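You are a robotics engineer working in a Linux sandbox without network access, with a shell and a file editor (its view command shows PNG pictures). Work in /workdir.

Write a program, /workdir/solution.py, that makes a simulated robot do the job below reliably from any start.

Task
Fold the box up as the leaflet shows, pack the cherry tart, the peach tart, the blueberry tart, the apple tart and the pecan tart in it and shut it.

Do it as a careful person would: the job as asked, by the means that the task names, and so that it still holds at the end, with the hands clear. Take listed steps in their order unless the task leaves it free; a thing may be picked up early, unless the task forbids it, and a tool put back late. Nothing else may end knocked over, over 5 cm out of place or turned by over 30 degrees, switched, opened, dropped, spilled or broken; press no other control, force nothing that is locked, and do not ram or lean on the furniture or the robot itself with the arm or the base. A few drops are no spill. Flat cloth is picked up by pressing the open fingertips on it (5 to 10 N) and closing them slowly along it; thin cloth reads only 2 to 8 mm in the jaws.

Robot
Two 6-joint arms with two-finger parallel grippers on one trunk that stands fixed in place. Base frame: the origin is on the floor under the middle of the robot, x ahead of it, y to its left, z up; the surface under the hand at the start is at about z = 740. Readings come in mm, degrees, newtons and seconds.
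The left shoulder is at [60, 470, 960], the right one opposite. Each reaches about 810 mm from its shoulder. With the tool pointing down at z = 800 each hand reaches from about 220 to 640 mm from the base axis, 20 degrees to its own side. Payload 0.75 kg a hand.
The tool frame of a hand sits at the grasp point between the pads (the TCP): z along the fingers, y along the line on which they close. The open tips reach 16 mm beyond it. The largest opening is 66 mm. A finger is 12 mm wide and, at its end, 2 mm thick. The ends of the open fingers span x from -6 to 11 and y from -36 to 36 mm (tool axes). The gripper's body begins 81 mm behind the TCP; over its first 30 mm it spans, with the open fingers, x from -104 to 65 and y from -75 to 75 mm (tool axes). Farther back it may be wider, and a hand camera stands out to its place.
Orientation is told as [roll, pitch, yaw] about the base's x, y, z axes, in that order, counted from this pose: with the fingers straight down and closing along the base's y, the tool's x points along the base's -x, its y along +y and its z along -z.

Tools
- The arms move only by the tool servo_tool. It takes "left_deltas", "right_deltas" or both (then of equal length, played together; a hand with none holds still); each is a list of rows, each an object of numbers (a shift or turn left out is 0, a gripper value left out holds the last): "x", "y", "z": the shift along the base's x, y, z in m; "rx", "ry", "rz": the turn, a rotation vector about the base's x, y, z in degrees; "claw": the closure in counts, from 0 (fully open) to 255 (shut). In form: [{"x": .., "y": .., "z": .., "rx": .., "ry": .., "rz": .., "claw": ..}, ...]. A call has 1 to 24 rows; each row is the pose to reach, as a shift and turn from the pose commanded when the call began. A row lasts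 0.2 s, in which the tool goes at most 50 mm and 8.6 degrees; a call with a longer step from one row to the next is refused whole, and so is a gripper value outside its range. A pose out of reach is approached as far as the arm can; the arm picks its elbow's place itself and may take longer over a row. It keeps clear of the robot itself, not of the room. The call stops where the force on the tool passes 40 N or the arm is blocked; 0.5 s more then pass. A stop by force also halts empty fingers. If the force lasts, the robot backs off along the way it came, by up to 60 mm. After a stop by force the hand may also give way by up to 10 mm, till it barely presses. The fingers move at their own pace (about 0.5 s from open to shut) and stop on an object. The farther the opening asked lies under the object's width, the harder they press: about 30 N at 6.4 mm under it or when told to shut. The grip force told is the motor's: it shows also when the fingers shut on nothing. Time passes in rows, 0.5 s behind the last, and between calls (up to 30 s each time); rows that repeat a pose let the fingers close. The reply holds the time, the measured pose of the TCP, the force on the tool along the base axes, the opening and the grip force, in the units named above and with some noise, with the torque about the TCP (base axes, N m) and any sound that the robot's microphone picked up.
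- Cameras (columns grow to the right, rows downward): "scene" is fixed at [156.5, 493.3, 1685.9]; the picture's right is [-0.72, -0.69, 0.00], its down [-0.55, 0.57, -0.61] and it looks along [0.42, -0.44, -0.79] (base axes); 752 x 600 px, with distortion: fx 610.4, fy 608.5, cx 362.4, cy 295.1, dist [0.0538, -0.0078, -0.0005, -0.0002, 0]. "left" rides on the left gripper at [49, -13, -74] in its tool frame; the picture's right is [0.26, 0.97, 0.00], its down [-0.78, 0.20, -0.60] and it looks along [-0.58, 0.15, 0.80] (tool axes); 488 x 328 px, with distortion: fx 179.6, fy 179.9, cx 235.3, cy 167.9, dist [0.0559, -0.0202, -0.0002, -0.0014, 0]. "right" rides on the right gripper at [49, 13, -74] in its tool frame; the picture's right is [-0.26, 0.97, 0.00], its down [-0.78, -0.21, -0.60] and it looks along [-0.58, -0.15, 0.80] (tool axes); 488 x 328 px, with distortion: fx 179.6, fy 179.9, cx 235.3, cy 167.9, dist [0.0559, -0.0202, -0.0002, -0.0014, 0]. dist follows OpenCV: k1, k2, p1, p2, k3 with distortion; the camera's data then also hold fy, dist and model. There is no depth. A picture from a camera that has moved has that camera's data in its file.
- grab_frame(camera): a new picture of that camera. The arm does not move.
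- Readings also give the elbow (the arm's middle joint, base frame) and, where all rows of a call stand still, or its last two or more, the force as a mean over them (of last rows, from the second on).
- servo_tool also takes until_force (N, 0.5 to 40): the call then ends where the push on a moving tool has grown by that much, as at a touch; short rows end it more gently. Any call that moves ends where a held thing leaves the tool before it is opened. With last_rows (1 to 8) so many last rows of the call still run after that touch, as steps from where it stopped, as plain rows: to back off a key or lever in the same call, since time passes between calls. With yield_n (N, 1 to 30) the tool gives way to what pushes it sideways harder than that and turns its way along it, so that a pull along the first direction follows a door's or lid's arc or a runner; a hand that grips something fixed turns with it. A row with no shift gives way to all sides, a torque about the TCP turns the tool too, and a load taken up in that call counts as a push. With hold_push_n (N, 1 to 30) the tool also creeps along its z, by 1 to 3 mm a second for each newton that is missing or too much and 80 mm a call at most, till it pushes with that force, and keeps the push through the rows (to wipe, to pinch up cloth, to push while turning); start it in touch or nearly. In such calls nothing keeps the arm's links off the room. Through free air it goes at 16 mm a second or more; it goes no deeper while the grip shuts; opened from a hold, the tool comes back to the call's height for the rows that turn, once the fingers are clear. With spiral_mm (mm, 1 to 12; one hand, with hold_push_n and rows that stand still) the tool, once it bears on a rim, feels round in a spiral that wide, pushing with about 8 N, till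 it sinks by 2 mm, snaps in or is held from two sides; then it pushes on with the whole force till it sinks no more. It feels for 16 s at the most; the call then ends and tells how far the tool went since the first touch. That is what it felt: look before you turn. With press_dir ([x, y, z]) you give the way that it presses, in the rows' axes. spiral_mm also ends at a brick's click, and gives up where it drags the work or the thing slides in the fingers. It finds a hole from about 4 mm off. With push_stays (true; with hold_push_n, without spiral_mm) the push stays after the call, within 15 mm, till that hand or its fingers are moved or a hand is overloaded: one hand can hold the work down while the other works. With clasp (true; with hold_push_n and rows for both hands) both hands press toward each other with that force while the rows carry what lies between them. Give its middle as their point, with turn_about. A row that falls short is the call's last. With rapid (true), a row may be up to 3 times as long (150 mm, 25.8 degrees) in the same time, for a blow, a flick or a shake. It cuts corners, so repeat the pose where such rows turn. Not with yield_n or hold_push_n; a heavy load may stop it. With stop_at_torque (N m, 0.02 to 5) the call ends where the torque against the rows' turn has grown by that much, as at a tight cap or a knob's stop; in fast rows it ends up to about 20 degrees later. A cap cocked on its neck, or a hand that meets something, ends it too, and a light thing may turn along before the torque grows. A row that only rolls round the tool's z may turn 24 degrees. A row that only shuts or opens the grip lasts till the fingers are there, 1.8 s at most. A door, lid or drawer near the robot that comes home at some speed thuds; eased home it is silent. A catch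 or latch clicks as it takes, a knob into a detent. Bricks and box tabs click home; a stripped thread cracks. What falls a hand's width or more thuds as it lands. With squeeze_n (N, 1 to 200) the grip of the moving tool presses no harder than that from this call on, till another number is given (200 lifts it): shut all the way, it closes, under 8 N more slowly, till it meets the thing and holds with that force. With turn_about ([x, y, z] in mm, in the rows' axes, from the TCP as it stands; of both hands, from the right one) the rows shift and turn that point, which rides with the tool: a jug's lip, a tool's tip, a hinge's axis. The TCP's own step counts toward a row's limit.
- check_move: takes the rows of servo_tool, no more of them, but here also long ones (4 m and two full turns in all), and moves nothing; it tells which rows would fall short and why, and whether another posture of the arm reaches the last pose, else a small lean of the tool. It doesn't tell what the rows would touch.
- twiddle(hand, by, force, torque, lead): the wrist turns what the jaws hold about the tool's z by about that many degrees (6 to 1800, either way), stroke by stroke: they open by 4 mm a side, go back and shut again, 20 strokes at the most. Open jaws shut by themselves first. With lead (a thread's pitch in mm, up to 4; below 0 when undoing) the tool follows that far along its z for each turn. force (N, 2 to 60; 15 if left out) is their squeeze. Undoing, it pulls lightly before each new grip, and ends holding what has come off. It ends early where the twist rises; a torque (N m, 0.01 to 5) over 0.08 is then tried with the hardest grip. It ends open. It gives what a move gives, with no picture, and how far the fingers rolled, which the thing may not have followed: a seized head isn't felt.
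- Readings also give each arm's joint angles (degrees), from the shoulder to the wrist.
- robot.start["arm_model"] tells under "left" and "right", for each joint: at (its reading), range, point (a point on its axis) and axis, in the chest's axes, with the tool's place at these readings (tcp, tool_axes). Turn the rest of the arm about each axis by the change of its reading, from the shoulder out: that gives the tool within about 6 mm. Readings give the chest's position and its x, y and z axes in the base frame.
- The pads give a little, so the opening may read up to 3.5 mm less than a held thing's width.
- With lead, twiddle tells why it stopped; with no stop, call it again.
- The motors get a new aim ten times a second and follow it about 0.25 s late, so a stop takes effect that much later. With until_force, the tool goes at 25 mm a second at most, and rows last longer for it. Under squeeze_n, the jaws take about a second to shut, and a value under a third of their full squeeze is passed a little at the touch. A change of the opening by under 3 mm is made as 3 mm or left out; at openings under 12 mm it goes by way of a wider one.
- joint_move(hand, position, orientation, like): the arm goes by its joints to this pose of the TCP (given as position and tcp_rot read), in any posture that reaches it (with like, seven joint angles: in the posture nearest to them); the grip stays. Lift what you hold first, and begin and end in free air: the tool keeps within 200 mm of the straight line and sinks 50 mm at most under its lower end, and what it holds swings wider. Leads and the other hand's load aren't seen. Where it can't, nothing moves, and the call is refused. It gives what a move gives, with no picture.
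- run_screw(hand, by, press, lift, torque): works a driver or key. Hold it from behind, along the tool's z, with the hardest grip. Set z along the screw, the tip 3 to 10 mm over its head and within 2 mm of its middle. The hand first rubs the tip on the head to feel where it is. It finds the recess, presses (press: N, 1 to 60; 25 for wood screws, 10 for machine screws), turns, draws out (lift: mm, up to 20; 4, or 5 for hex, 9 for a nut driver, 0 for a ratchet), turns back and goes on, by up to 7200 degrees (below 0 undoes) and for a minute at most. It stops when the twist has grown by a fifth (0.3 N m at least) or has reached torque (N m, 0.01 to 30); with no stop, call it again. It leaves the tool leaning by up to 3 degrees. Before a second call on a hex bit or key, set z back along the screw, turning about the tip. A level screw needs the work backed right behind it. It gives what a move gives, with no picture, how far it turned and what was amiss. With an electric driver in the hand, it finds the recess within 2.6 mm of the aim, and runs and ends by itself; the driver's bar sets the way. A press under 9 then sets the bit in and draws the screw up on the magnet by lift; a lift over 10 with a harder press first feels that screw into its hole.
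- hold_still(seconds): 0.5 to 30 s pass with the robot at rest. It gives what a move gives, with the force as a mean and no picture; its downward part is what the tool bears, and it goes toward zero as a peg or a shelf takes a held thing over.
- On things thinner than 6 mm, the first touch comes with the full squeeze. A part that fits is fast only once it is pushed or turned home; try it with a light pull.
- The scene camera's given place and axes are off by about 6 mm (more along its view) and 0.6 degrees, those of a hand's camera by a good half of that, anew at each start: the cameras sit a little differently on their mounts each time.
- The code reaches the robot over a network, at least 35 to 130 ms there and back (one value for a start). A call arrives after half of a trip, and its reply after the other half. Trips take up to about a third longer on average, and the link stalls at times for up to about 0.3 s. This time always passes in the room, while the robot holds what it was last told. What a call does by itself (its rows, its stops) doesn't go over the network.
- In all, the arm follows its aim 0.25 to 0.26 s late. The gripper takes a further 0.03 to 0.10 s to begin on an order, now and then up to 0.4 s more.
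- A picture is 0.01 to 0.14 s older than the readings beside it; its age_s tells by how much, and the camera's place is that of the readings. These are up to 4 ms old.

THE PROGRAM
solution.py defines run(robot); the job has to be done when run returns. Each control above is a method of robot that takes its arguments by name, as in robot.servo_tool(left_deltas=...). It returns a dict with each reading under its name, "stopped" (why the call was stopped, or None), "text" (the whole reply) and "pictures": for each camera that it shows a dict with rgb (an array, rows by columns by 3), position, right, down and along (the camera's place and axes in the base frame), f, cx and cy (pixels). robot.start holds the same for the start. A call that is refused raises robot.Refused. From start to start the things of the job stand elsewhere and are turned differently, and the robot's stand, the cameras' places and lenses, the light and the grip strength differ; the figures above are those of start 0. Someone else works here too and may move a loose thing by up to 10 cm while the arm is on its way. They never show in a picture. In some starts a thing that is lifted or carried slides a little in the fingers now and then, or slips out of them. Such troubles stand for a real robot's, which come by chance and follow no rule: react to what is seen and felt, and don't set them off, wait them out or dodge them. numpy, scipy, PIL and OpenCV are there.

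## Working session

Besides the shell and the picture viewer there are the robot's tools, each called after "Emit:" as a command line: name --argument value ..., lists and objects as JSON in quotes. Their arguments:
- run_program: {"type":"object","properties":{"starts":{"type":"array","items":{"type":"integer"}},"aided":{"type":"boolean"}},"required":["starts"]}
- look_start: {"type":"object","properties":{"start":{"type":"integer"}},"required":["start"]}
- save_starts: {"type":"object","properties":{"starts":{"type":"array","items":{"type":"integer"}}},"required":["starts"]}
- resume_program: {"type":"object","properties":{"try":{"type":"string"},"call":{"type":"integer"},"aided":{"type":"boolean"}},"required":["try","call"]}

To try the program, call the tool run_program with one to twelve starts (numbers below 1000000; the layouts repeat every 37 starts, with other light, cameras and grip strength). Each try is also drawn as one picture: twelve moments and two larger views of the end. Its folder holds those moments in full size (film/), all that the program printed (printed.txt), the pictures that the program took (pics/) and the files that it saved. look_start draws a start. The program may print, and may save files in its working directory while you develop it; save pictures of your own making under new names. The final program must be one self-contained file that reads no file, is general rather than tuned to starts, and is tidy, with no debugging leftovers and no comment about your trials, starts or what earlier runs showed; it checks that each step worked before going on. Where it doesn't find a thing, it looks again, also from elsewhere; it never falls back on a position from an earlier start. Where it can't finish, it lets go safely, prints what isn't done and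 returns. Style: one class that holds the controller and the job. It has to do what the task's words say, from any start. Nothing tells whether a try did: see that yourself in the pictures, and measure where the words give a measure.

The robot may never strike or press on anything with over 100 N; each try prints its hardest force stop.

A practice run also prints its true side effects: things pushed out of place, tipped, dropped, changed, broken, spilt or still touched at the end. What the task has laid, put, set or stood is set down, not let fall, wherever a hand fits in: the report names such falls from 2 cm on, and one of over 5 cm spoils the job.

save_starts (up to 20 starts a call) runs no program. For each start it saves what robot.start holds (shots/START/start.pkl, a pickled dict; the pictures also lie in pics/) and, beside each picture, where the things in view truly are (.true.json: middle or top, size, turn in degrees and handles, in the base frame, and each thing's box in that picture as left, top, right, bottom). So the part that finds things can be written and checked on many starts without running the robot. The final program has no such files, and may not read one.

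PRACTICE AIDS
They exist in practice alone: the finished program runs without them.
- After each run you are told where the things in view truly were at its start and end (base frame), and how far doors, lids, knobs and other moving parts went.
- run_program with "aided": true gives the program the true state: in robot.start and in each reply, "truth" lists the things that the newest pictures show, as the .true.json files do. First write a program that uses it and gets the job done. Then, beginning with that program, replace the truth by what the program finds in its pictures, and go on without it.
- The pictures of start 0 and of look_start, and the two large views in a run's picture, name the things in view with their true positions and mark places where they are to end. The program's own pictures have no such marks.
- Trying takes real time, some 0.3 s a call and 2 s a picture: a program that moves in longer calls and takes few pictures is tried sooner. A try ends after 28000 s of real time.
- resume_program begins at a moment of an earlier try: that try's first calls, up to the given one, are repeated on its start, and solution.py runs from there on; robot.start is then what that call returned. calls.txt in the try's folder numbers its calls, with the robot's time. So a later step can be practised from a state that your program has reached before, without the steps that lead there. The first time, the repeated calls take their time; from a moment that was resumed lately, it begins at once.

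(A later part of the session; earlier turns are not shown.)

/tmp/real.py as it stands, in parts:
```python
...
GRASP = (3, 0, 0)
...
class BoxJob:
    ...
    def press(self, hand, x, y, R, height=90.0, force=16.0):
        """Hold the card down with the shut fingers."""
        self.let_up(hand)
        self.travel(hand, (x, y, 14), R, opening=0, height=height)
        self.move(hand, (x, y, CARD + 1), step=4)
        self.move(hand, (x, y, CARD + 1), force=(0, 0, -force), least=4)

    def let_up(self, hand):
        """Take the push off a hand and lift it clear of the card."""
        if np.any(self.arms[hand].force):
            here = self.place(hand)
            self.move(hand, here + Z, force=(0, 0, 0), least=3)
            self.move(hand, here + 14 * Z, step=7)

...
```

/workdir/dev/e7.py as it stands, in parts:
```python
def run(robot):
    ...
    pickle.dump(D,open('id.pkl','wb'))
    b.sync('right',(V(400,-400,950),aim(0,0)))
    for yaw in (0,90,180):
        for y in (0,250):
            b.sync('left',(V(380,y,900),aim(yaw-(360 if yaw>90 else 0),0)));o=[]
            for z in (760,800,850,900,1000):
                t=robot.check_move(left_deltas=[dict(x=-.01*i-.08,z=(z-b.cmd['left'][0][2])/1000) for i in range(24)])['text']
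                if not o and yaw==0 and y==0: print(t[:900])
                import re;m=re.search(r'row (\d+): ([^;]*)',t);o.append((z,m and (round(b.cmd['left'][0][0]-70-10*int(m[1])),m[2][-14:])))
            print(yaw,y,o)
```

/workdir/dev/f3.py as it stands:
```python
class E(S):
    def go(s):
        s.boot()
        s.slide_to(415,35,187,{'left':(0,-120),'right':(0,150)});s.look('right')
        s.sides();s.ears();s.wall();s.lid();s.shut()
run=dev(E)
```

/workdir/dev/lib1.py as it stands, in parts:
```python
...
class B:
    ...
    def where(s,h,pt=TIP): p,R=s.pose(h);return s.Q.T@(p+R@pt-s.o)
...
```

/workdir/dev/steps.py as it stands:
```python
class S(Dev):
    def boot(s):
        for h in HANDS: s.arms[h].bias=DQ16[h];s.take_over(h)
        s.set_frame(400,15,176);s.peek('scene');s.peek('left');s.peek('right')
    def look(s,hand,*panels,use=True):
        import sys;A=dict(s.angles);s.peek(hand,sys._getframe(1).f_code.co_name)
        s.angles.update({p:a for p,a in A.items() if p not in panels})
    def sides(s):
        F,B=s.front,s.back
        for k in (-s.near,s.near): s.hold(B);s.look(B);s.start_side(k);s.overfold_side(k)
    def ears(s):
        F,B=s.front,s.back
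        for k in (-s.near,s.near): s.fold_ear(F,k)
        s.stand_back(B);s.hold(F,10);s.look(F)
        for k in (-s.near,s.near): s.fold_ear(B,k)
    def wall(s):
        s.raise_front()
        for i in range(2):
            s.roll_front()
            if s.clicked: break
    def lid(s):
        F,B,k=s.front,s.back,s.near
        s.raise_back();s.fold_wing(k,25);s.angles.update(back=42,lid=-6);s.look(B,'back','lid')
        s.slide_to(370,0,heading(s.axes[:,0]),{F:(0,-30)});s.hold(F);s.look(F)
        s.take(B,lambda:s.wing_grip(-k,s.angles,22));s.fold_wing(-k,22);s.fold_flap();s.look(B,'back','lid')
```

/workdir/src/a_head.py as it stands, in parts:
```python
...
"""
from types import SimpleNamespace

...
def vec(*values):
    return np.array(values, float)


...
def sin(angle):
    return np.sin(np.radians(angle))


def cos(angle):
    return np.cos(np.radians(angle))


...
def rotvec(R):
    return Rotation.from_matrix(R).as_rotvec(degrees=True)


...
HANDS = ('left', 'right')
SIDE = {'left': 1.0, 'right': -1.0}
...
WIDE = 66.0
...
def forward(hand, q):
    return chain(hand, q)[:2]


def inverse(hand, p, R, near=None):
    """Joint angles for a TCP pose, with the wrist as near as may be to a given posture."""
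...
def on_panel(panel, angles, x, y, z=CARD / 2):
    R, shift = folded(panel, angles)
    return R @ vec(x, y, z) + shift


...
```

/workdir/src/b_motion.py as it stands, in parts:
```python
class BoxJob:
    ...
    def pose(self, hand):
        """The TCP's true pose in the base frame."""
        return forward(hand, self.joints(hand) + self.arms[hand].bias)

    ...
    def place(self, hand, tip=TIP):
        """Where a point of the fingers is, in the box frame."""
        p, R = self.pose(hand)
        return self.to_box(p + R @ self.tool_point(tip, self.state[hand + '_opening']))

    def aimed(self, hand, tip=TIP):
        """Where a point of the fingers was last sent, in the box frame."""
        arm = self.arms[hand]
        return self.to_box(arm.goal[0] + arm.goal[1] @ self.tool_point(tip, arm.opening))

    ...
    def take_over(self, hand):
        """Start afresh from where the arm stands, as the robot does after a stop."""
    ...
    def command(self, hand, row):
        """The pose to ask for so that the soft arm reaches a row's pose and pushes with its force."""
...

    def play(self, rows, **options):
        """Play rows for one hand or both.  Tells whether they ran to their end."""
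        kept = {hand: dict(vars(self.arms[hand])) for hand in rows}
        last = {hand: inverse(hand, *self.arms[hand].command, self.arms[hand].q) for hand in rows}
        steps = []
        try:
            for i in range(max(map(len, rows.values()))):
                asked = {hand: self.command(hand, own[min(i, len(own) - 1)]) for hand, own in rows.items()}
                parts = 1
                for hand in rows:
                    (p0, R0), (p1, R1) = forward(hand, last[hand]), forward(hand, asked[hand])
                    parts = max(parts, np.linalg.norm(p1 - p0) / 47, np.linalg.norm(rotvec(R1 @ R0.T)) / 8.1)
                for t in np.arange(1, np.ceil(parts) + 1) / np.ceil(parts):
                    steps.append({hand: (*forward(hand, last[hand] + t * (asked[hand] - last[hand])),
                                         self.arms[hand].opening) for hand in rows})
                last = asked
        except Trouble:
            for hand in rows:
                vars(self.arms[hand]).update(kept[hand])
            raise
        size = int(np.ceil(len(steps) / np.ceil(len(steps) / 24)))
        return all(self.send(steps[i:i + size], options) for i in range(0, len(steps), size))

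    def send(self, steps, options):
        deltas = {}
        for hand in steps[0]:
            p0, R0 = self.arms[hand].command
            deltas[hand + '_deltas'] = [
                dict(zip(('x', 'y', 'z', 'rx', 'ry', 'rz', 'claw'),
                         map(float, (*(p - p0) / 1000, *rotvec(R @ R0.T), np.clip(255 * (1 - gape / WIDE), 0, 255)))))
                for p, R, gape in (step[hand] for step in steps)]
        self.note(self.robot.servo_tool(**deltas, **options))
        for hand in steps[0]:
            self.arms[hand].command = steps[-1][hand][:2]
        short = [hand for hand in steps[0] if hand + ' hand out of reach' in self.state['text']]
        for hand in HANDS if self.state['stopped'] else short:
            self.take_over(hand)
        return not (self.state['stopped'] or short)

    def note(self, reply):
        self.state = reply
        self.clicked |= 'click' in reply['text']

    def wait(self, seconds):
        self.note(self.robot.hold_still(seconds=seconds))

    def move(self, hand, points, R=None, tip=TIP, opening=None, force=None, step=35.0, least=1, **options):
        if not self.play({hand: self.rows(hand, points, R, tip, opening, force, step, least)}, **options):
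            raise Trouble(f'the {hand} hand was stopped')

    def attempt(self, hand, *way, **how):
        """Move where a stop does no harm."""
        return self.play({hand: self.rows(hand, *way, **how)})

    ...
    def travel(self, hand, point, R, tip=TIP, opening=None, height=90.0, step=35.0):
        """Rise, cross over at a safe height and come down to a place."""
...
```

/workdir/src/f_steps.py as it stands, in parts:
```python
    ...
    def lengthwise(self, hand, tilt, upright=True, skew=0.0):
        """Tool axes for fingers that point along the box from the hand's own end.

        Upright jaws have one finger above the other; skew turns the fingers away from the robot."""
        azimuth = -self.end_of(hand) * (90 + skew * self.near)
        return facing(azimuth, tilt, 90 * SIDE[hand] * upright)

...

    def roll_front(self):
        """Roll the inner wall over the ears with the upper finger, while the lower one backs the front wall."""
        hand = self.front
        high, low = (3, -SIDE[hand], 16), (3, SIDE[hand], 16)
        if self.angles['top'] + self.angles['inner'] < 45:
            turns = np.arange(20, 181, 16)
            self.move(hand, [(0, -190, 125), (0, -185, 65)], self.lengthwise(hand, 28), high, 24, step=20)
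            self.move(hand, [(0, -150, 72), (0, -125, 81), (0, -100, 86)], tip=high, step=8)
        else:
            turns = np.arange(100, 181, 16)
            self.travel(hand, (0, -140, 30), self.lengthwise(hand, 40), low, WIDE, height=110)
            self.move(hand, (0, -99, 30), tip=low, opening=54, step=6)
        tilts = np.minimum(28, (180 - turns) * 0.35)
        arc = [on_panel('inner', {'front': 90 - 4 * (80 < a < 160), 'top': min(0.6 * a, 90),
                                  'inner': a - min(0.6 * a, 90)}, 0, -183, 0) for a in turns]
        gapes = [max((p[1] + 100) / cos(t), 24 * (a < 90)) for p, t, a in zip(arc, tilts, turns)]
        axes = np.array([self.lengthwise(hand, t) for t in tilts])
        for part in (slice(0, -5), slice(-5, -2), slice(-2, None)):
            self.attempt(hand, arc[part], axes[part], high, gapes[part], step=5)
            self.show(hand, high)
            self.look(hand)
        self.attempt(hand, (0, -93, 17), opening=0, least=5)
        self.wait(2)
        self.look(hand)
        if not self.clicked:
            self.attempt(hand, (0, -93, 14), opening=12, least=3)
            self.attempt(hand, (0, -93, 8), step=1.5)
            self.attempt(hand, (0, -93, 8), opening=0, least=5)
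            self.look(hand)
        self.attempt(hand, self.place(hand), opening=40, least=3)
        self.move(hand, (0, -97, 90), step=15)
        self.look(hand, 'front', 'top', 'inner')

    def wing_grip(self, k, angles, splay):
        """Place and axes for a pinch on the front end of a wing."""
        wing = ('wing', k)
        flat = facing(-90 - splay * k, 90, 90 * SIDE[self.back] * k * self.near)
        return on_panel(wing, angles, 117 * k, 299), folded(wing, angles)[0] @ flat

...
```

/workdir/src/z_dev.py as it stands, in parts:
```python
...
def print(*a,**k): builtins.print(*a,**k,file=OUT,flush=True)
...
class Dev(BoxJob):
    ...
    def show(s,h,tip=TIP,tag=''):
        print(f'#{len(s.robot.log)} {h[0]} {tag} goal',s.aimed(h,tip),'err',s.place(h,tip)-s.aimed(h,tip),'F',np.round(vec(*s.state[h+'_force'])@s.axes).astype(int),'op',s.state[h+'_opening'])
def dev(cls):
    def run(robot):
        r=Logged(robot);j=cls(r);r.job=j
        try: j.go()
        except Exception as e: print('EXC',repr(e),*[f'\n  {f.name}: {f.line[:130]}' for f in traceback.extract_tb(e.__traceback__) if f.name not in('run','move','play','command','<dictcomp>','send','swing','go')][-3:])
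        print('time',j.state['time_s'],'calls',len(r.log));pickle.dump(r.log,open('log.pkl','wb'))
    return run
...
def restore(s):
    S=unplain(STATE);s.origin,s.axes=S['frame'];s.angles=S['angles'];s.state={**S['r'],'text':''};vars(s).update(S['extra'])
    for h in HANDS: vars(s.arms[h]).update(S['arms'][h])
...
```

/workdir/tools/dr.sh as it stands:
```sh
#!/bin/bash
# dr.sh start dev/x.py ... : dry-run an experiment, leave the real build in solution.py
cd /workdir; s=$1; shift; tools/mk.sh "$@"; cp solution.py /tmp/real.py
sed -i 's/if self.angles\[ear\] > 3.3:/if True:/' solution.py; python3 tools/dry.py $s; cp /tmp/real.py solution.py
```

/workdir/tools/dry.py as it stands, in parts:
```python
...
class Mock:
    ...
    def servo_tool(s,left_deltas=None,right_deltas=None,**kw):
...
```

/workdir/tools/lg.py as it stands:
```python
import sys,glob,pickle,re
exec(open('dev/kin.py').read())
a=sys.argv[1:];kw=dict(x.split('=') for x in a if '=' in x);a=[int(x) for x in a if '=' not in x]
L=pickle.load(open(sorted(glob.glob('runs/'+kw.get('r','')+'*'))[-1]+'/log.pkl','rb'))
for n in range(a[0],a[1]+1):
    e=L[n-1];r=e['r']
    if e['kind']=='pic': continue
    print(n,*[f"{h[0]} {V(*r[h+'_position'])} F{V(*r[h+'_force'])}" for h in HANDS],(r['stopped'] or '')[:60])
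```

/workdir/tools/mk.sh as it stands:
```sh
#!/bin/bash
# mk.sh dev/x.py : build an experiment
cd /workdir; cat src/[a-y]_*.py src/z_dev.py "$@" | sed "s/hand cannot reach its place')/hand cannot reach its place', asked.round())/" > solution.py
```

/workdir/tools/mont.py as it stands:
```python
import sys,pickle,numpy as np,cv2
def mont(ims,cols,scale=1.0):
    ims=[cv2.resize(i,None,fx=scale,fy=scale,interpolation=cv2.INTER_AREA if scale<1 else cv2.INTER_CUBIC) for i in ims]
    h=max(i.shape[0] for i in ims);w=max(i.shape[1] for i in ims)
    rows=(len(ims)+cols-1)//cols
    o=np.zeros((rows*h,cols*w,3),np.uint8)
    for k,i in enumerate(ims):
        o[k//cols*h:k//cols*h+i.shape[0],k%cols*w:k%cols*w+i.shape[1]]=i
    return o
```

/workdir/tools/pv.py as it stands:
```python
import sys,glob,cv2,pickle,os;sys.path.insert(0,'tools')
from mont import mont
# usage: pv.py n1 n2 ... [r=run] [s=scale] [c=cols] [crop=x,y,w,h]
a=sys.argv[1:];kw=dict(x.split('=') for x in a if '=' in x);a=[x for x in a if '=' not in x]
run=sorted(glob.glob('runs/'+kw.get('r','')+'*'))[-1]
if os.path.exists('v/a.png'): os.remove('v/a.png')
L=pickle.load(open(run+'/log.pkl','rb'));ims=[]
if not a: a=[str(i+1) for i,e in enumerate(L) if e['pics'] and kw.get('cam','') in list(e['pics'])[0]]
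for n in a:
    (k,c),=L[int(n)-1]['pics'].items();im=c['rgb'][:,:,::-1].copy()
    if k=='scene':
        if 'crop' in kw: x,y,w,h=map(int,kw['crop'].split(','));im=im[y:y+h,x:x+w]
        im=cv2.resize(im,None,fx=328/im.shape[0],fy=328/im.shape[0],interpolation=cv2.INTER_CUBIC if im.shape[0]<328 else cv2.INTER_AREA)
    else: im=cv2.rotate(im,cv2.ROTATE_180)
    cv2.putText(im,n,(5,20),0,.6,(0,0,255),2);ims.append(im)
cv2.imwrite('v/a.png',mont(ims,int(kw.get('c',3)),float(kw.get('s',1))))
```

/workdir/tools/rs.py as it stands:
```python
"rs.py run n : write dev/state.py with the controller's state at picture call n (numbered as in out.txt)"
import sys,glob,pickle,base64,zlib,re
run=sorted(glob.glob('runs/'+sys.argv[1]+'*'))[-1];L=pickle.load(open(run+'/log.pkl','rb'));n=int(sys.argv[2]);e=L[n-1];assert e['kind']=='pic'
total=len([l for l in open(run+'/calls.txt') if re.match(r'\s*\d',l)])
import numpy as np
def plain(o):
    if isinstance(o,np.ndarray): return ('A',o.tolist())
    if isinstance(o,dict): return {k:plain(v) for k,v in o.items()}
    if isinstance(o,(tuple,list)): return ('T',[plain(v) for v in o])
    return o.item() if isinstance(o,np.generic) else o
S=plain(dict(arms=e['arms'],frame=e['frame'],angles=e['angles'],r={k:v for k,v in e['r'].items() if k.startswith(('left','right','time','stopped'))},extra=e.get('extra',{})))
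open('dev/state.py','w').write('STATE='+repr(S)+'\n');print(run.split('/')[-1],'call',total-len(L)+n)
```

```bash
cd /workdir; cat $(ls -d runs/*|tail -1)/out.txt
```

```text
[1 s ] (51.5 0.2 0.0) 
[2 l ] (0.0 0.0 0.0) 
[3 r ] (0.0 0.0 0.0) 
[19 r go] (6.3 -0.4 -3.7) 
[25 r sides] (0.1 -0.1 -0.1) 
[42 l lift_ear] (-0.2 0.6 -0.2) 
[60 l lift_ear] (0.0 0.6 -0.1) FE-=2
[77 l lift_ear] (0.2 -0.0 -0.2) FE-=17
[91 l start_side] (0.0 0.0 0.0) S-=16 FE-=10
[98 l overfold_side] (1.9 -1.1 0.9) S-=72 FE-=10
[101 l overfold_side] (3.5 -1.0 1.7) inner=1 S-=150 FE-=-41 BE-=-40
[103 l overfold_side] (0.0 0.0 0.0) inner=1 S-=89 FE-=-11 BE-=-20 BE+=1
[111 r sides] (1.1 1.3 -0.1) inner=1 S-=89 FE-=-11 BE-=-20 BE+=1
[126 l lift_ear] (0.3 1.2 0.6) inner=1 S-=89 BE-=-20 FE+=1 BE+=1
[143 l lift_ear] (0.2 1.6 0.6) inner=1 S-=89 BE-=-20 FE+=2 BE+=1
[160 l lift_ear] (0.8 0.1 0.6) inner=1 S-=89 BE-=-20 FE+=10 BE+=1
[174 l start_side] (-0.5 1.1 0.5) inner=1 S-=89 BE-=-20 S+=16 FE+=11 BE+=1
[181 l overfold_side] (-1.1 -0.5 -0.7) inner=1 S-=89 BE-=-20 S+=72 FE+=12 BE+=1
[184 l overfold_side] (-2.8 0.3 -1.6) top=1 inner=1 S-=89 BE-=-20 S+=151 FE+=-47 BE+=-46
[186 l overfold_side] (0.0 0.0 0.0) top=1 inner=1 S-=89 BE-=-20 S+=90 FE+=-15 BE+=-24
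[192 l fold_ear] (0.2 -0.0 0.0) top=1 inner=1 S-=85 FE-=152 BE-=-20 S+=90 FE+=-15
[194 l fold_ear] (0.0 0.0 0.0) top=1 inner=1 S-=85 FE-=88 BE-=-20 S+=90 FE+=-15
[200 l fold_ear] (0.0 0.0 0.0) top=1 inner=1 S-=85 FE-=88 BE-=-20 S+=86 FE+=149
[202 l fold_ear] (0.2 -0.0 0.2) top=1 inner=1 S-=85 FE-=88 BE-=-20 S+=86 FE+=87
[212 l ears] (0.1 1.0 0.0) top=1 inner=1 S-=85 FE-=88 S+=86 FE+=87
[218 r fold_ear] (0.0 0.2 0.0) top=1 inner=1 S-=84 FE-=88 BE-=147 S+=86 FE+=87
[220 r fold_ear] (0.0 0.0 0.0) top=1 inner=1 S-=84 FE-=88 BE-=85 S+=86 FE+=87
[226 r fold_ear] (-0.2 0.4 -0.3) top=1 inner=1 S-=84 FE-=88 S+=86 FE+=87 BE+=152
[228 r fold_ear] (0.0 0.0 0.0) top=1 inner=1 S-=84 FE-=88 S+=86 FE+=87 BE+=89
[236 r slip_beneath] (0.2 -0.4 0.3) top=1 inner=1 S-=84 FE-=88 BE-=85 S+=86 FE+=87
[250 r slip_beneath] (-0.2 6.6 -1.7) front=10 top=5 inner=4 S-=84 BE-=85 S+=90 FE+=87 BE+=89
[253 l raise_front] (0.0 0.2 -0.1) front=90 top=7 inner=5 S-=84 FE-=90 BE-=85 S+=90 BE+=89
#257 l  goal [ -0.  -62.3  51.3] err [-3.2  2.2  8.4] F [2 0 7] op 43.2
[258 l roll_front] (-0.0 -0.1 0.0) front=90 top=66 inner=13 FE-=96 BE-=85 S+=89 FE+=90 BE+=89
   !259 stopped in row 6 (left hand): the held thing left the tool; the commanded pose is now the measured o
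#259 l  goal [ -3.1 -70.9  33.5] err [0.  0.3 0.1] F [ 2 -2  2] op 28.1
[260 l roll_front] (-0.1 0.1 -0.0) front=90 top=97 inner=33 S-=90 FE-=92 BE-=85 FE+=90 BE+=89
#261 l  goal [  0.  -88.   17.6] err [-3.5  8.3  9.3] F [ 4 -5 12] op 17.9
[262 l roll_front] (0.0 0.0 0.0) front=90 top=98 inner=59 S-=90 FE-=91 BE-=85 FE+=90 BE+=89
[265 l roll_front] (0.0 0.3 0.1) front=90 top=98 inner=59 S-=90 FE-=90 BE-=85 FE+=90 BE+=89
[269 l roll_front] (-1.1 1.0 -0.1) front=90 top=97 inner=60 FE-=90 BE-=85 S+=90 FE+=90 BE+=89
[272 l roll_front] (-0.1 -5.0 -0.0) front=52 top=57 inner=34 FE-=88 BE-=85 S+=90 FE+=87 BE+=88
   !277 stopped in row 7 (left hand): the held thing left the tool; the commanded pose is now the measured o
EXC Trouble('the left hand was stopped') 
  wall: s.roll_front() 
  roll_front: self.move(hand, (0, -99, 30), tip=low, opening=54, step=6)
time 457.8 calls 277
```

```bash
cd /workdir
python3 tools/lg.py 254 277; python3 tools/pv.py 236 250 253 258 260 262 265 272 c=4 s=0.8; python3 - <<'E'
import pickle
L=pickle.load(open('/workdir/runs/038_start16/log.pkl','rb'));print(L[258]['r']['text'][:900])
E
```

```text
254 l [401.5 160.4 894. ] F[ 6.4 -4.3 -2.4] r [411.2 -28.9 757.5] F[ 0.3 -0.4 18.7] 
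255 l [397.  226.5 813.6] F[ 0.2 -0.4  3.3] r [411.2 -28.9 757.5] F[ 0.1  0.  19.2] 
256 l [403.8 142.8 832.7] F[-4.8  5.3  0.1] r [411.2 -28.9 757.5] F[ 0.9 -0.7 19.2] 
257 l [407.7 110.7 802.9] F[-1.6  0.3  7.3] r [411.2 -28.9 757.5] F[ 0.4  0.2 17.1] 
259 l [407.4 110.4 786.1] F[-2.5  2.3  2.5] r [411.2 -28.8 757.7] F[-0.9 -1.5  3.3] stopped in row 6 (left hand): the held thing left the tool; 
261 l [407.4 111.4 782.1] F[-3.8  4.3 12.2] r [411.3 -28.8 757.8] F[1.3 1.4 2.3] 
263 l [407.4 111.3 782. ] F[-5.3  6.1 13.7] r [411.4 -28.8 757.8] F[1.1 0.1 1.4] 
264 l [407.5 111.3 782. ] F[-5.9  5.4 13.3] r [411.4 -28.8 757.9] F[ 0.2 -0.6  0.9] 
266 l [407.6 111.3 782. ] F[-6.8  8.1 18.5] r [411.4 -28.9 757.9] F[ 0.8  0.1 -0.6] 
267 l [408.7 110.2 781.5] F[-7.5  8.3 26.8] r [411.4 -28.9 757.8] F[ 0.5 -0.7  0. ] 
268 l [408.8 110.2 781.5] F[-7.2  9.  26.5] r [411.3 -28.9 757.8] F[1.  0.4 0.4] 
270 l [407.6 109.2 782.3] F[-0.9 -0.2 -2. ] r [410.9 -28.4 758. ] F[0.9 0.4 0.4] 
271 l [403.1 121.  842.3] F[ 3.1 -4.4 -2.4] r [410.9 -28.4 758. ] F[-0.7  1.8  0. ] 
273 l [403.5 121.5 861.3] F[-0.1  0.3 -3. ] r [410.9 -28.4 758. ] F[-0.2  0.   0.4] 
274 l [404.7 119.7 864.5] F[-3.4  4.7 -2.5] r [410.9 -28.4 758. ] F[-0.3  1.2  1.3] 
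275 l [403.7 153.3 882.5] F[ 7.1 -3.6 -1.6] r [410.9 -28.5 758. ] F[-0.2  1.  -0.3] 
276 l [404.7 153.8 803.7] F[ 0.2 -2.   3.4] r [410.9 -28.5 758. ] F[0.3 0.1 0.3] 
277 l [406.7 118.5 795.8] F[-1.4  0.8  0.8] r [411.8 -29.4 758.1] F[-0.4  0.   0.2] stopped in row 7 (left hand): the held thing left the tool; 
time_s: 435.6
left_position: [407.4, 110.4, 786.1]
left_tcp_rot: [-11.6, -1.7, -1.7]
left_force: [-2.5, 2.3, 2.5]
left_ft_torque: [-0.13, -0.15, 0.0]
left_opening: 28.1
left_grasp_force: 2.2
left_joint angles: [43.0, 37.3, 0.0, 89.8, 10.8, 44.5, 33.9]
left_elbow: [228.0, 313.8, 1163.1]
right_position: [411.2, -28.8, 757.7]
right_tcp_rot: [35.2, -3.5, -4.9]
right_force: [-0.9, -1.5, 3.3]
right_ft_torque: [0.03, -0.15, -0.07]
right_opening: 0.0
right_grasp_force: 17.4
right_joint angles: [44.6, 44.6, 0.0, 90.2, 53.6, 24.7, 2.7]
right_elbow: [240.0, -292.0, 1132.0]
left joints allow a turn about the tool's z of: [210.0, -140.0]
chest position: [-0.1, -0.1, 960.0]
chest axes: [[1.0, 0.0, 0.0001], [0.0, 1.0, 0.0001], [-0.0001, -0.0001, 1.0]]
stopped in row 6 (left hand): the held thing left the tool; the commanded pose is now the measured one
```

View /workdir/v/a.png

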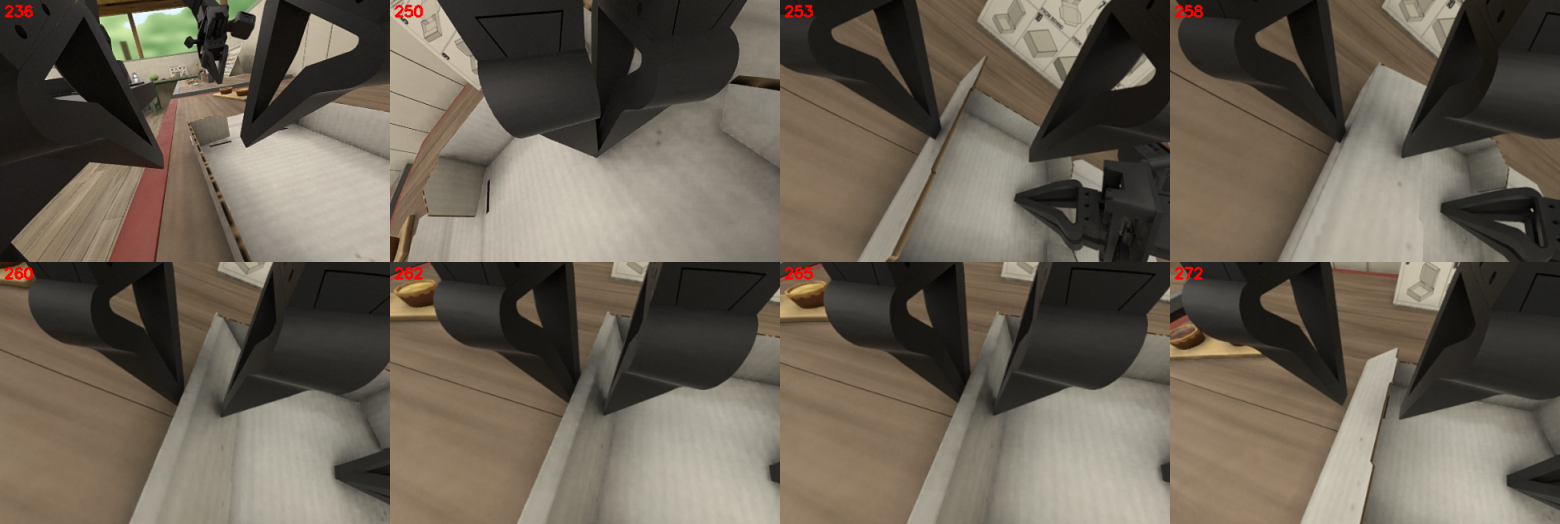

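```bash
cd /workdir; python3 - <<'E'
s=open('/workdir/src/b_motion.py').read()
a=s.index('    def play(');b=s.index('    def note(')
s=s[:a]+'''    def play(self, rows, **options):
        """Play rows for one hand or both.  Tells whether they ran to their end."""
        count = max(map(len, rows.values()))
        rows = {hand: own + own[-1:] * (count - len(own)) for hand, own in rows.items()}
        pushes = {hand: arm.force for hand, arm in self.arms.items() if hand not in rows and np.any(arm.force)}
        reached = self.send(rows, options)
        stop = self.state['stopped'] or ''
        for hand, force in pushes.items() if stop else ():
            self.send({hand: self.rows(hand, self.aimed(hand), force=force @ self.axes, least=3)}, {})
        if 'left the tool' in stop:
            # Card that slides out of a pinch ends a call, but does no harm.
            first = min(reached + 1, count - 1)
            return count == 1 or self.play({hand: own[first:] for hand, own in rows.items()}, **options)
        return reached == count

    def steps(self, rows):
        """The poses to ask for, in steps that the robot accepts, each with the number of its row."""
        kept = {hand: dict(vars(self.arms[hand])) for hand in rows}
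        last = {hand: inverse(hand, *self.arms[hand].command, self.arms[hand].q) for hand in rows}
        steps = []
        try:
            for number, together in enumerate(zip(*rows.values())):
                asked = {hand: self.command(hand, row) for hand, row in zip(rows, together)}
                parts = 1
                for hand in rows:
                    (p0, R0), (p1, R1) = forward(hand, last[hand]), forward(hand, asked[hand])
                    parts = max(parts, np.linalg.norm(p1 - p0) / 47, np.linalg.norm(rotvec(R1 @ R0.T)) / 8.1)
                for t in np.arange(1, np.ceil(parts) + 1) / np.ceil(parts):
                    steps.append((number, {hand: (*forward(hand, last[hand] + t * (asked[hand] - last[hand])),
                                                  self.arms[hand].opening) for hand in rows}))
                last = asked
        except Trouble:
            for hand in rows:
                vars(self.arms[hand]).update(kept[hand])
            raise
        return steps

    def send(self, rows, options):
        """Send rows to the robot.  Tells how many of them it got through."""
        steps = self.steps(rows)
        size = int(np.ceil(len(steps) / np.ceil(len(steps) / 24)))
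        for first in range(0, len(steps), size):
            numbers, poses = zip(*steps[first:first + size])
            self.note(self.robot.servo_tool(**{hand + '_deltas': [self.delta(hand, *pose[hand]) for pose in poses]
                                               for hand in rows}, **options))
            for hand in rows:
                self.arms[hand].command = poses[-1][hand][:2]
            stop = self.state['stopped']
            short = [hand for hand in rows if hand + ' hand out of reach' in self.state['text']]
            for hand in HANDS if stop else short:
                self.take_over(hand)
            if stop or short:
                row = re.search(r'row (\\d+)', stop or '')
                return numbers[min(int(row.group(1)), len(numbers)) - 1 if row else 0]
        return steps[-1][0] + 1

    def delta(self, hand, p, R, opening):
        p0, R0 = self.arms[hand].command
        values = (*(p - p0) / 1000, *rotvec(R @ R0.T), np.clip(255 * (1 - opening / WIDE), 0, 255))
        return dict(zip(('x', 'y', 'z', 'rx', 'ry', 'rz', 'claw'), map(float, values)))

'''+s[b:]
open('/workdir/src/b_motion.py','w').write(s)
s=open('/workdir/src/a_head.py').read()
s=s.replace('from types import','import re\nfrom types import');open('/workdir/src/a_head.py','w').write(s)
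s=open('/workdir/src/f_steps.py').read()
a=s.index('    def roll_front(');b=s.index('    def wing_grip(')
s=s[:a]+'''    def roll_front(self):
        """Roll the inner wall over the ears with the upper finger, while the lower one backs the front wall."""
        hand = self.front
        high, low = (3, -SIDE[hand], 16), (3, SIDE[hand], 16)
        if self.angles['top'] + self.angles['inner'] < 45:
            turns = np.arange(26, 159, 12)
            self.move(hand, [(0, -190, 125), (0, -185, 65)], self.lengthwise(hand, 28), high, 24, step=20)
            self.move(hand, [(0, -150, 72), (0, -125, 81), (0, -100, 86)], tip=high, step=8)
        else:
            turns = np.arange(110, 159, 12)
            self.travel(hand, (0, -140, 30), self.lengthwise(hand, 40), low, WIDE, height=110)
            self.move(hand, (0, -99, 30), tip=low, opening=54, step=6)
        tilts = np.interp(turns, (80, 150), (28, -20))
        arc = np.array([on_panel('inner', {'front': 90, 'top': min(0.8 * a, 92), 'inner': a - min(0.8 * a, 92)},
                                 0, -186, 0) for a in turns])
        gapes = np.where(tilts > 0, (arc[:, 1] + 99) / cos(tilts),
                         (arc[:, 1] + 99) * cos(tilts) + (arc[:, 2] - 50) * sin(tilts))
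        gapes, axes = np.maximum(gapes, 24), np.array([self.lengthwise(hand, t) for t in tilts])
        self.attempt(hand, arc[:-3], axes[:-3], high, gapes[:-3], force=(0, -1, -3), step=5)
        self.show(hand, high)
        self.look(hand)
        self.attempt(hand, arc[-3:], axes[-3:], high, gapes[-3:], force=(0, 0, 0), step=5)
        self.show(hand, high)
        self.look(hand)
        for gape in (28, 24, 20, 16):
            self.attempt(hand, arc[-1] + (gapes[-1] - gape) * vec(0, -cos(20), sin(20)), tip=high, opening=gape, least=3)
            self.show(hand, high)
            self.look(hand)
            if self.clicked:
                break
        self.wait(3)
        self.look(hand)
        self.attempt(hand, self.place(hand), opening=45, least=3)
        self.move(hand, self.aimed(hand) + vec(0, 15, 70), step=15)
        self.look(hand, 'front', 'top', 'inner')

'''+s[b:]
open('/workdir/src/f_steps.py','w').write(s)
E
tools/dr.sh 16 dev/steps.py dev/f3.py
cat > dev/f4.py <<'E'
class E(S):
    def go(s):
        s.restore();hand=s.front
        s.move(hand, [(0, -135, 85), (0, -160, 125)], tip=(3,1,16), step=12)
        s.angles.update(front=50, top=1, inner=1)
        for i in range(2):
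            s.roll_front()
            if s.clicked: break
run=dev(E)
E
python3 tools/rs.py 038 253; tools/mk.sh dev/state.py dev/steps.py dev/f4.py
```

```text
75 {'zr': 3} let_up : self.move(hand, here + Z, force=(0, 0, 0), least=3)
147 {'zr': 3} let_up : self.move(hand, here + Z, force=(0, 0, 0), least=3)
203 {'gap': 18} attempt : return self.play({hand: self.rows(hand, *way, **how)})
205 {'gap': 21} attempt : return self.play({hand: self.rows(hand, *way, **how)})
207 {'gap': 23} attempt : return self.play({hand: self.rows(hand, *way, **how)})
222 {'gap': 18} attempt : return self.play({hand: self.rows(hand, *way, **how)})
224 {'gap': 21} attempt : return self.play({hand: self.rows(hand, *way, **how)})
226 {'gap': 23} attempt : return self.play({hand: self.rows(hand, *way, **how)})
237 {'zr': 3} let_up : self.move(hand, here + Z, force=(0, 0, 0), least=3)
239 {'gap': 14} stand_back : self.travel(hand, (0, distance * self.end_of(hand), height), self.lengthwise(hand, 30), he
calls 357 time 582
038_start16 call 253
```

Emit:
resume_program --try "038_start16" --call 253 --aided true

```text
start 16: the program ran to its end; ended at 479 s after 44 calls; force stops 0; side effects: tart box is still touched; picture: runs/039_start16/film.png
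truly, at the start (base frame, mm): box middle [349.0, 18.0, 741.0], turned 176.0 degrees; cherry tart middle [596.0, -591.0, 760.0], turned 21.0 degrees; box inside top [349.0, 17.0, 743.0], turned 176.0 degrees; peach tart middle [568.0, -506.0, 760.0], turned 61.0 degrees; blueberry tart middle [531.0, -424.0, 760.0], turned 101.0 degrees; apple tart middle [508.0, 412.0, 760.0], turned 141.0 degrees; pecan tart middle [471.0, 499.0, 760.0], turned -179.0 degrees; box front wall middle [357.0, 139.0, 741.0], turned to -0.0 degrees (shut 90.0, open 0.0); box wall top middle [359.0, 166.0, 741.0], turned to -0.0 degrees (shut 90.0, open 0.0); box inner wall middle [361.0, 193.0, 741.0], turned to 0.0 degrees (shut 90.0, open 0.0); box right front ear middle [242.0, 149.0, 741.0], turned to -0.0 degrees (shut 90.0, open 0.0); box right side middle [233.0, 26.0, 741.0], turned to 0.0 degrees (shut 90.0, open 0.0); box left front ear middle [472.0, 133.0, 741.0], turned to -0.0 degrees (shut 90.0, open 0.0); box left side middle [464.0, 10.0, 741.0], turned to 0.0 degrees (shut 90.0, open 0.0); box back wall middle [340.0, -102.0, 741.0], turned to -0.0 degrees (shut 90.0, open 0.0); box lid flap middle [325.0, -328.0, 741.0], turned to 0.0 degrees (shut 90.0, open 0.0)
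truly, at the end (base frame, mm): box middle [403.0, 24.0, 741.0], turned -176.0 degrees; cherry tart middle [596.0, -591.0, 760.0], turned 21.0 degrees; box inside top [403.0, 22.0, 743.0], turned -176.0 degrees; peach tart middle [568.0, -506.0, 760.0], turned 61.0 degrees; blueberry tart middle [531.0, -424.0, 760.0], turned 101.0 degrees; apple tart middle [508.0, 412.0, 760.0], turned 141.0 degrees; pecan tart middle [471.0, 499.0, 760.0], turned -179.0 degrees; box wall top middle [396.0, 117.0, 791.0], turned to 70.0 degrees (shut 90.0, open 0.0); box back wall middle [412.0, -97.0, 742.0], turned to 0.0 degrees (shut 90.0, open 0.0); box right back ear middle [345.0, -75.0, 765.0], turned to 88.6 degrees (shut 90.0, open 0.0); box left back ear middle [475.0, -67.0, 766.0], turned to 85.3 degrees (shut 90.0, open 0.0); box inner wall middle [397.0, 112.0, 768.0], turned to 106.0 degrees (shut 90.0, open 0.0); box front wall middle [396.0, 120.0, 766.0], turned to 89.6 degrees (shut 90.0, open 0.0); box left side middle [495.0, 30.0, 766.0], turned to 89.4 degrees (shut 90.0, open 0.0); box right side middle [312.0, 17.0, 766.0], turned to 90.1 degrees (shut 90.0, open 0.0); box lid middle [420.0, -212.0, 742.0], turned to -0.0 degrees (shut 90.0, open 0.0)
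truly, parts that move: box front wall turns from 90 (shut) to 0 (open) degrees: -0 at the start, -0 to 90.5 on the way, 89.6 at the end; box wall top turns from 90 (shut) to 0 (open) degrees: -0 at the start, -0 to 97.4 on the way, 70 at the end; box inner wall turns from 90 (shut) to 0 (open) degrees: 0 at the start, 0 to 106.8 on the way, 106 at the end; box right front ear turns from 90 (shut) to 0 (open) degrees: -0 at the start, -47.3 to 148.8 on the way, 89.6 at the end; box right side turns from 90 (shut) to 0 (open) degrees: 0 at the start, 0 to 151.1 on the way, 90.1 at the end; box left front ear turns from 90 (shut) to 0 (open) degrees: -0 at the start, -40.7 to 151.5 on the way, 89.6 at the end; box left side turns from 90 (shut) to 0 (open) degrees: 0 at the start, 0 to 149.6 on the way, 89.4 at the end; box back wall turns from 90 (shut) to 0 (open) degrees: -0 at the start, -0 to 2.8 on the way, 0 at the end
```

```bash
cd /workdir; cat $(ls -d runs/*|tail -1)/out.txt
```

```text
#4 l  goal [ -0.  -59.3  31.9] err [-2.4 -1.1  3.5] F [ 4 -4  6] op 40.7
[5 l roll_front] (0.0 0.2 -0.1) front=88 top=97 inner=20 S-=90 FE-=90 BE-=85 S+=90 FE+=90
#6 l  goal [  0.  -75.1  17.4] err [-2.1  4.9  6.2] F [ 3 -5  6] op 35.0
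[7 l roll_front] (0.0 0.0 0.0) front=88 top=97 inner=46 S-=90 FE-=90 BE-=85 S+=90 FE+=90
   !8 stopped in row 3 (left hand): the held thing left the tool; the commanded pose is now the measured o
#10 l  goal [ -0.  -80.4  19.4] err [-0.2  2.9  0.8] F [-1  3  6] op 28.9
[11 l roll_front] (0.2 -0.4 0.3) front=89 top=97 inner=61 S-=90 FE-=90 BE-=85 S+=90 FE+=90
#12 l  goal [  0.  -84.1  20.7] err [-0.3  5.9 -0.8] F [-6 11 -5] op 27.3
[13 l roll_front] (0.2 -0.2 -0.0) front=89 top=96 inner=63 S-=90 FE-=90 BE-=85 S+=90 FE+=90
#14 l  goal [  0.  -87.9  22.1] err [ 0.5  6.9 -0.7] F [-4 10 -5] op 23.3
[15 l roll_front] (0.8 -0.3 0.1) front=90 top=81 inner=83 S-=90 FE-=90 BE-=85 S+=90 FE+=90
#16 l  goal [  0.  -91.6  23.5] err [0.4 3.7 0. ] F [-1  5 -4] op 17.0
[17 l roll_front] (0.6 -0.2 0.2) front=90 top=70 inner=107 S-=89 FE-=90 BE-=85 S+=90 FE+=90
[19 l roll_front] (0.0 0.0 0.0) front=90 top=70 inner=107 S-=89 FE-=90 BE-=85 S+=90 FE+=90
[22 l roll_front] (0.0 0.0 0.0) front=90 top=70 inner=107 S-=89 FE-=90 BE-=85 S+=90 FE+=90
#28 l  goal [  0.  -59.3  31.9] err [-1.1 -6.  -4.1] F [ 4 -6  1] op 41.3
[29 l roll_front] (0.4 0.2 -0.2) front=90 top=70 inner=106 S-=89 FE-=90 BE-=85 S+=90 FE+=90
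#30 l  goal [ -0.  -75.1  17.4] err [ 0.  -0.7  1.2] F [ 6 -9  2] op 32.4
[31 l roll_front] (0.0 0.0 0.0) front=90 top=70 inner=106 S-=89 FE-=90 BE-=85 S+=90 FE+=90
#32 l  goal [  0.  -80.4  19.4] err [-0.7 -0.   0.8] F [-5  7 -3] op 28.3
[33 l roll_front] (0.0 0.2 0.0) front=90 top=70 inner=106 S-=89 FE-=90 BE-=85 S+=90 FE+=90
#34 l  goal [  0.  -84.1  20.7] err [-1.1  0.3  1.1] F [-6 10 -2] op 24.4
[35 l roll_front] (0.0 0.0 0.0) front=90 top=70 inner=106 S-=89 FE-=90 BE-=85 S+=90 FE+=90
#36 l  goal [ -0.  -87.9  22.1] err [-2.1  1.   0.6] F [-5  8 -3] op 20.5
[37 l roll_front] (0.0 0.2 -0.1) front=90 top=70 inner=106 S-=89 FE-=90 BE-=85 S+=90 FE+=90
#38 l  goal [ -0.  -91.6  23.5] err [-1.5  3.6 -0.1] F [-7 13  0] op 17.3
[39 l roll_front] (0.4 -0.6 0.3) front=90 top=70 inner=106 S-=89 FE-=90 BE-=85 S+=90 FE+=90
[41 l roll_front] (0.2 -0.0 0.0) front=90 top=70 inner=106 S-=89 FE-=90 BE-=85 S+=90 FE+=90
[44 l roll_front] (0.0 0.0 0.0) front=90 top=70 inner=106 S-=89 FE-=90 BE-=85 S+=90 FE+=90
time 478.6 calls 44
```

```bash
cd /workdir; cat > dev/f4.py <<'E'
class E(S):
    def go(s):
        s.restore();hand=s.front;high=(3,-1,16)
        p=s.aimed(hand,GRASP)
        for g in (13,9,0):
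            s.attempt(hand,p,tip=GRASP,opening=g,least=4);s.show(hand,high);print(s.state['left_grasp_force']);s.look(hand)
            if s.clicked: break
        s.attempt(hand, s.place(hand), opening=45, least=3)
        s.move(hand, s.aimed(hand) + vec(0, 15, 70), step=15)
        s.look(hand, 'front', 'top', 'inner')
        s.press(hand,50,-92,s.lengthwise(hand,10),force=0) if 0 else None
        for x in (0,):
            s.travel(hand,(x,-92,62),s.lengthwise(hand,15),opening=0,height=80)
            for f in (0,5,10,15):
                s.attempt(hand,(x,-92,52),force=(0,0,-f),step=3,least=3);s.show(hand);s.look(hand)
        s.let_up(hand);s.look(hand)
run=dev(E)
E
python3 tools/rs.py 039 19; tools/mk.sh dev/state.py dev/steps.py dev/f4.py
```

```text
039_start16 call 272
```

Emit:
resume_program --try "039_start16" --call 272 --aided true

```text
start 16: the program ran to its end; ended at 469 s after 23 calls; force stops 0; side effects: tart box is still touched; picture: runs/040_start16/film.png
truly, at the start (base frame, mm): box middle [349.0, 18.0, 741.0], turned 176.0 degrees; cherry tart middle [596.0, -591.0, 760.0], turned 21.0 degrees; box inside top [349.0, 17.0, 743.0], turned 176.0 degrees; peach tart middle [568.0, -506.0, 760.0], turned 61.0 degrees; blueberry tart middle [531.0, -424.0, 760.0], turned 101.0 degrees; apple tart middle [508.0, 412.0, 760.0], turned 141.0 degrees; pecan tart middle [471.0, 499.0, 760.0], turned -179.0 degrees; box front wall middle [357.0, 139.0, 741.0], turned to -0.0 degrees (shut 90.0, open 0.0); box wall top middle [359.0, 166.0, 741.0], turned to -0.0 degrees (shut 90.0, open 0.0); box inner wall middle [361.0, 193.0, 741.0], turned to 0.0 degrees (shut 90.0, open 0.0); box right front ear middle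 [242.0, 149.0, 741.0], turned to -0.0 degrees (shut 90.0, open 0.0); box right side middle [233.0, 26.0, 741.0], turned to 0.0 degrees (shut 90.0, open 0.0); box left front ear middle [472.0, 133.0, 741.0], turned to -0.0 degrees (shut 90.0, open 0.0); box left side middle [464.0, 10.0, 741.0], turned to 0.0 degrees (shut 90.0, open 0.0); box back wall middle [340.0, -102.0, 741.0], turned to -0.0 degrees (shut 90.0, open 0.0); box lid flap middle [325.0, -328.0, 741.0], turned to 0.0 degrees (shut 90.0, open 0.0)
truly, at the end (base frame, mm): box middle [403.0, 23.0, 741.0], turned -176.0 degrees; cherry tart middle [596.0, -591.0, 760.0], turned 21.0 degrees; box inside top [404.0, 22.0, 743.0], turned -176.0 degrees; peach tart middle [568.0, -506.0, 760.0], turned 61.0 degrees; blueberry tart middle [531.0, -424.0, 760.0], turned 101.0 degrees; apple tart middle [508.0, 412.0, 760.0], turned 141.0 degrees; pecan tart middle [471.0, 499.0, 760.0], turned -179.0 degrees; box wall top middle [397.0, 117.0, 791.0], turned to 69.9 degrees (shut 90.0, open 0.0); box inner wall middle [397.0, 112.0, 768.0], turned to 107.7 degrees (shut 90.0, open 0.0); box front wall middle [397.0, 120.0, 766.0], turned to 89.7 degrees (shut 90.0, open 0.0); box back wall middle [412.0, -97.0, 742.0], turned to 0.0 degrees (shut 90.0, open 0.0); box right back ear middle [346.0, -75.0, 765.0], turned to 88.6 degrees (shut 90.0, open 0.0); box left back ear middle [475.0, -67.0, 766.0], turned to 85.3 degrees (shut 90.0, open 0.0); box left side middle [495.0, 30.0, 766.0], turned to 89.3 degrees (shut 90.0, open 0.0); box right side middle [312.0, 17.0, 766.0], turned to 90.1 degrees (shut 90.0, open 0.0); box lid middle [420.0, -212.0, 742.0], turned to -0.0 degrees (shut 90.0, open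 0.0)
truly, parts that move: box front wall turns from 90 (shut) to 0 (open) degrees: -0 at the start, -0 to 90.5 on the way, 89.7 at the end; box wall top turns from 90 (shut) to 0 (open) degrees: -0 at the start, -0 to 97.4 on the way, 69.9 at the end; box inner wall turns from 90 (shut) to 0 (open) degrees: 0 at the start, 0 to 109.4 on the way, 107.7 at the end; box right front ear turns from 90 (shut) to 0 (open) degrees: -0 at the start, -0 to -0 on the way, -0 at the end; box right side turns from 90 (shut) to 0 (open) degrees: 0 at the start, 0 to 90.2 on the way, 90.1 at the end; box left front ear turns from 90 (shut) to 0 (open) degrees: -0 at the start, -0 to 90.4 on the way, 89.6 at the end; box left side turns from 90 (shut) to 0 (open) degrees: 0 at the start, 0 to 90.3 on the way, 89.3 at the end; box back wall turns from 90 (shut) to 0 (open) degrees: -0 at the start, -0 to 0.1 on the way, 0 at the end
```

```bash
cd /workdir; cat $(ls -d runs/*|tail -1)/out.txt
```

```text
#1 l  goal [ -0.9 -92.8  24. ] err [0.4 3.4 1. ] F [-5 10 -3] op 14.7
7.1
[2 l go] (0.0 0.0 0.0) front=90 top=72 inner=108 S-=89 FE-=90 BE-=85 S+=90 BE+=89
#3 l  goal [ -0.9 -94.7  24.7] err [0.5 5.3 0.6] F [-2  6 -5] op 13.8
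22.2
[4 l go] (0.2 -0.0 -0.0) front=90 top=71 inner=109 S-=89 FE-=90 BE-=85 S+=90 BE+=89
#5 l  goal [ -0.9 -98.9  26.2] err [ 0.4  9.7 -0.8] F [-1  4 -5] op 13.7
22.1
[6 l go] (0.0 0.0 0.0) front=90 top=71 inner=109 S-=89 FE-=90 BE-=85 S+=90 BE+=89
[9 l go] (0.0 0.2 0.0) front=90 top=70 inner=108 S-=89 FE-=90 BE-=85 S+=90 BE+=89
#13 l  goal [ -0. -92.  52.] err [-1.6 -1.5  0.8] F [-1 -1  4] op 0.0
[14 l go] (0.2 -0.0 -0.2) front=90 top=70 inner=108 S-=89 FE-=90 BE-=85 S+=90 BE+=89
#15 l  goal [  0. -92.  52.] err [-1.6 -1.5  0.7] F [-2 -1 11] op 0.0
[16 l go] (0.0 0.0 0.0) front=90 top=70 inner=108 S-=89 FE-=90 BE-=85 S+=90 BE+=89
#17 l  goal [  0. -92.  52.] err [-1.6 -1.5  0.6] F [-2  0 14] op 0.0
[18 l go] (0.0 0.0 0.0) front=90 top=70 inner=108 S-=89 FE-=90 BE-=85 S+=90 BE+=89
#19 l  goal [  0. -92.  52.] err [-1.5 -1.6  0.6] F [-6  3 19] op 0.0
[20 l go] (0.2 -0.0 0.0) front=90 top=70 inner=108 S-=89 FE-=90 BE-=85 S+=90 BE+=89
[23 l go] (0.0 0.0 0.0) front=90 top=70 inner=108 S-=89 FE-=90 BE-=85 S+=90 BE+=89
time 469.2 calls 23
```

```bash
cd /workdir; python3 - <<'E'
import pickle,re
for r in ('039','040'):
    L=pickle.load(open(f'/workdir/runs/{r}_start16/log.pkl','rb'))
    S=set()
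    for e in L:
        for l in e['r']['text'].split('\n'):
            if not re.match('left|right|chest|time',l): S.add(l[:150])
    print(S)
E
python3 tools/pv.py 6 9 23 c=2 s=1.6
```

```text
{'stopped in row 3 (left hand): the held thing left the tool; the commanded pose is now the measured one'}
set()
```

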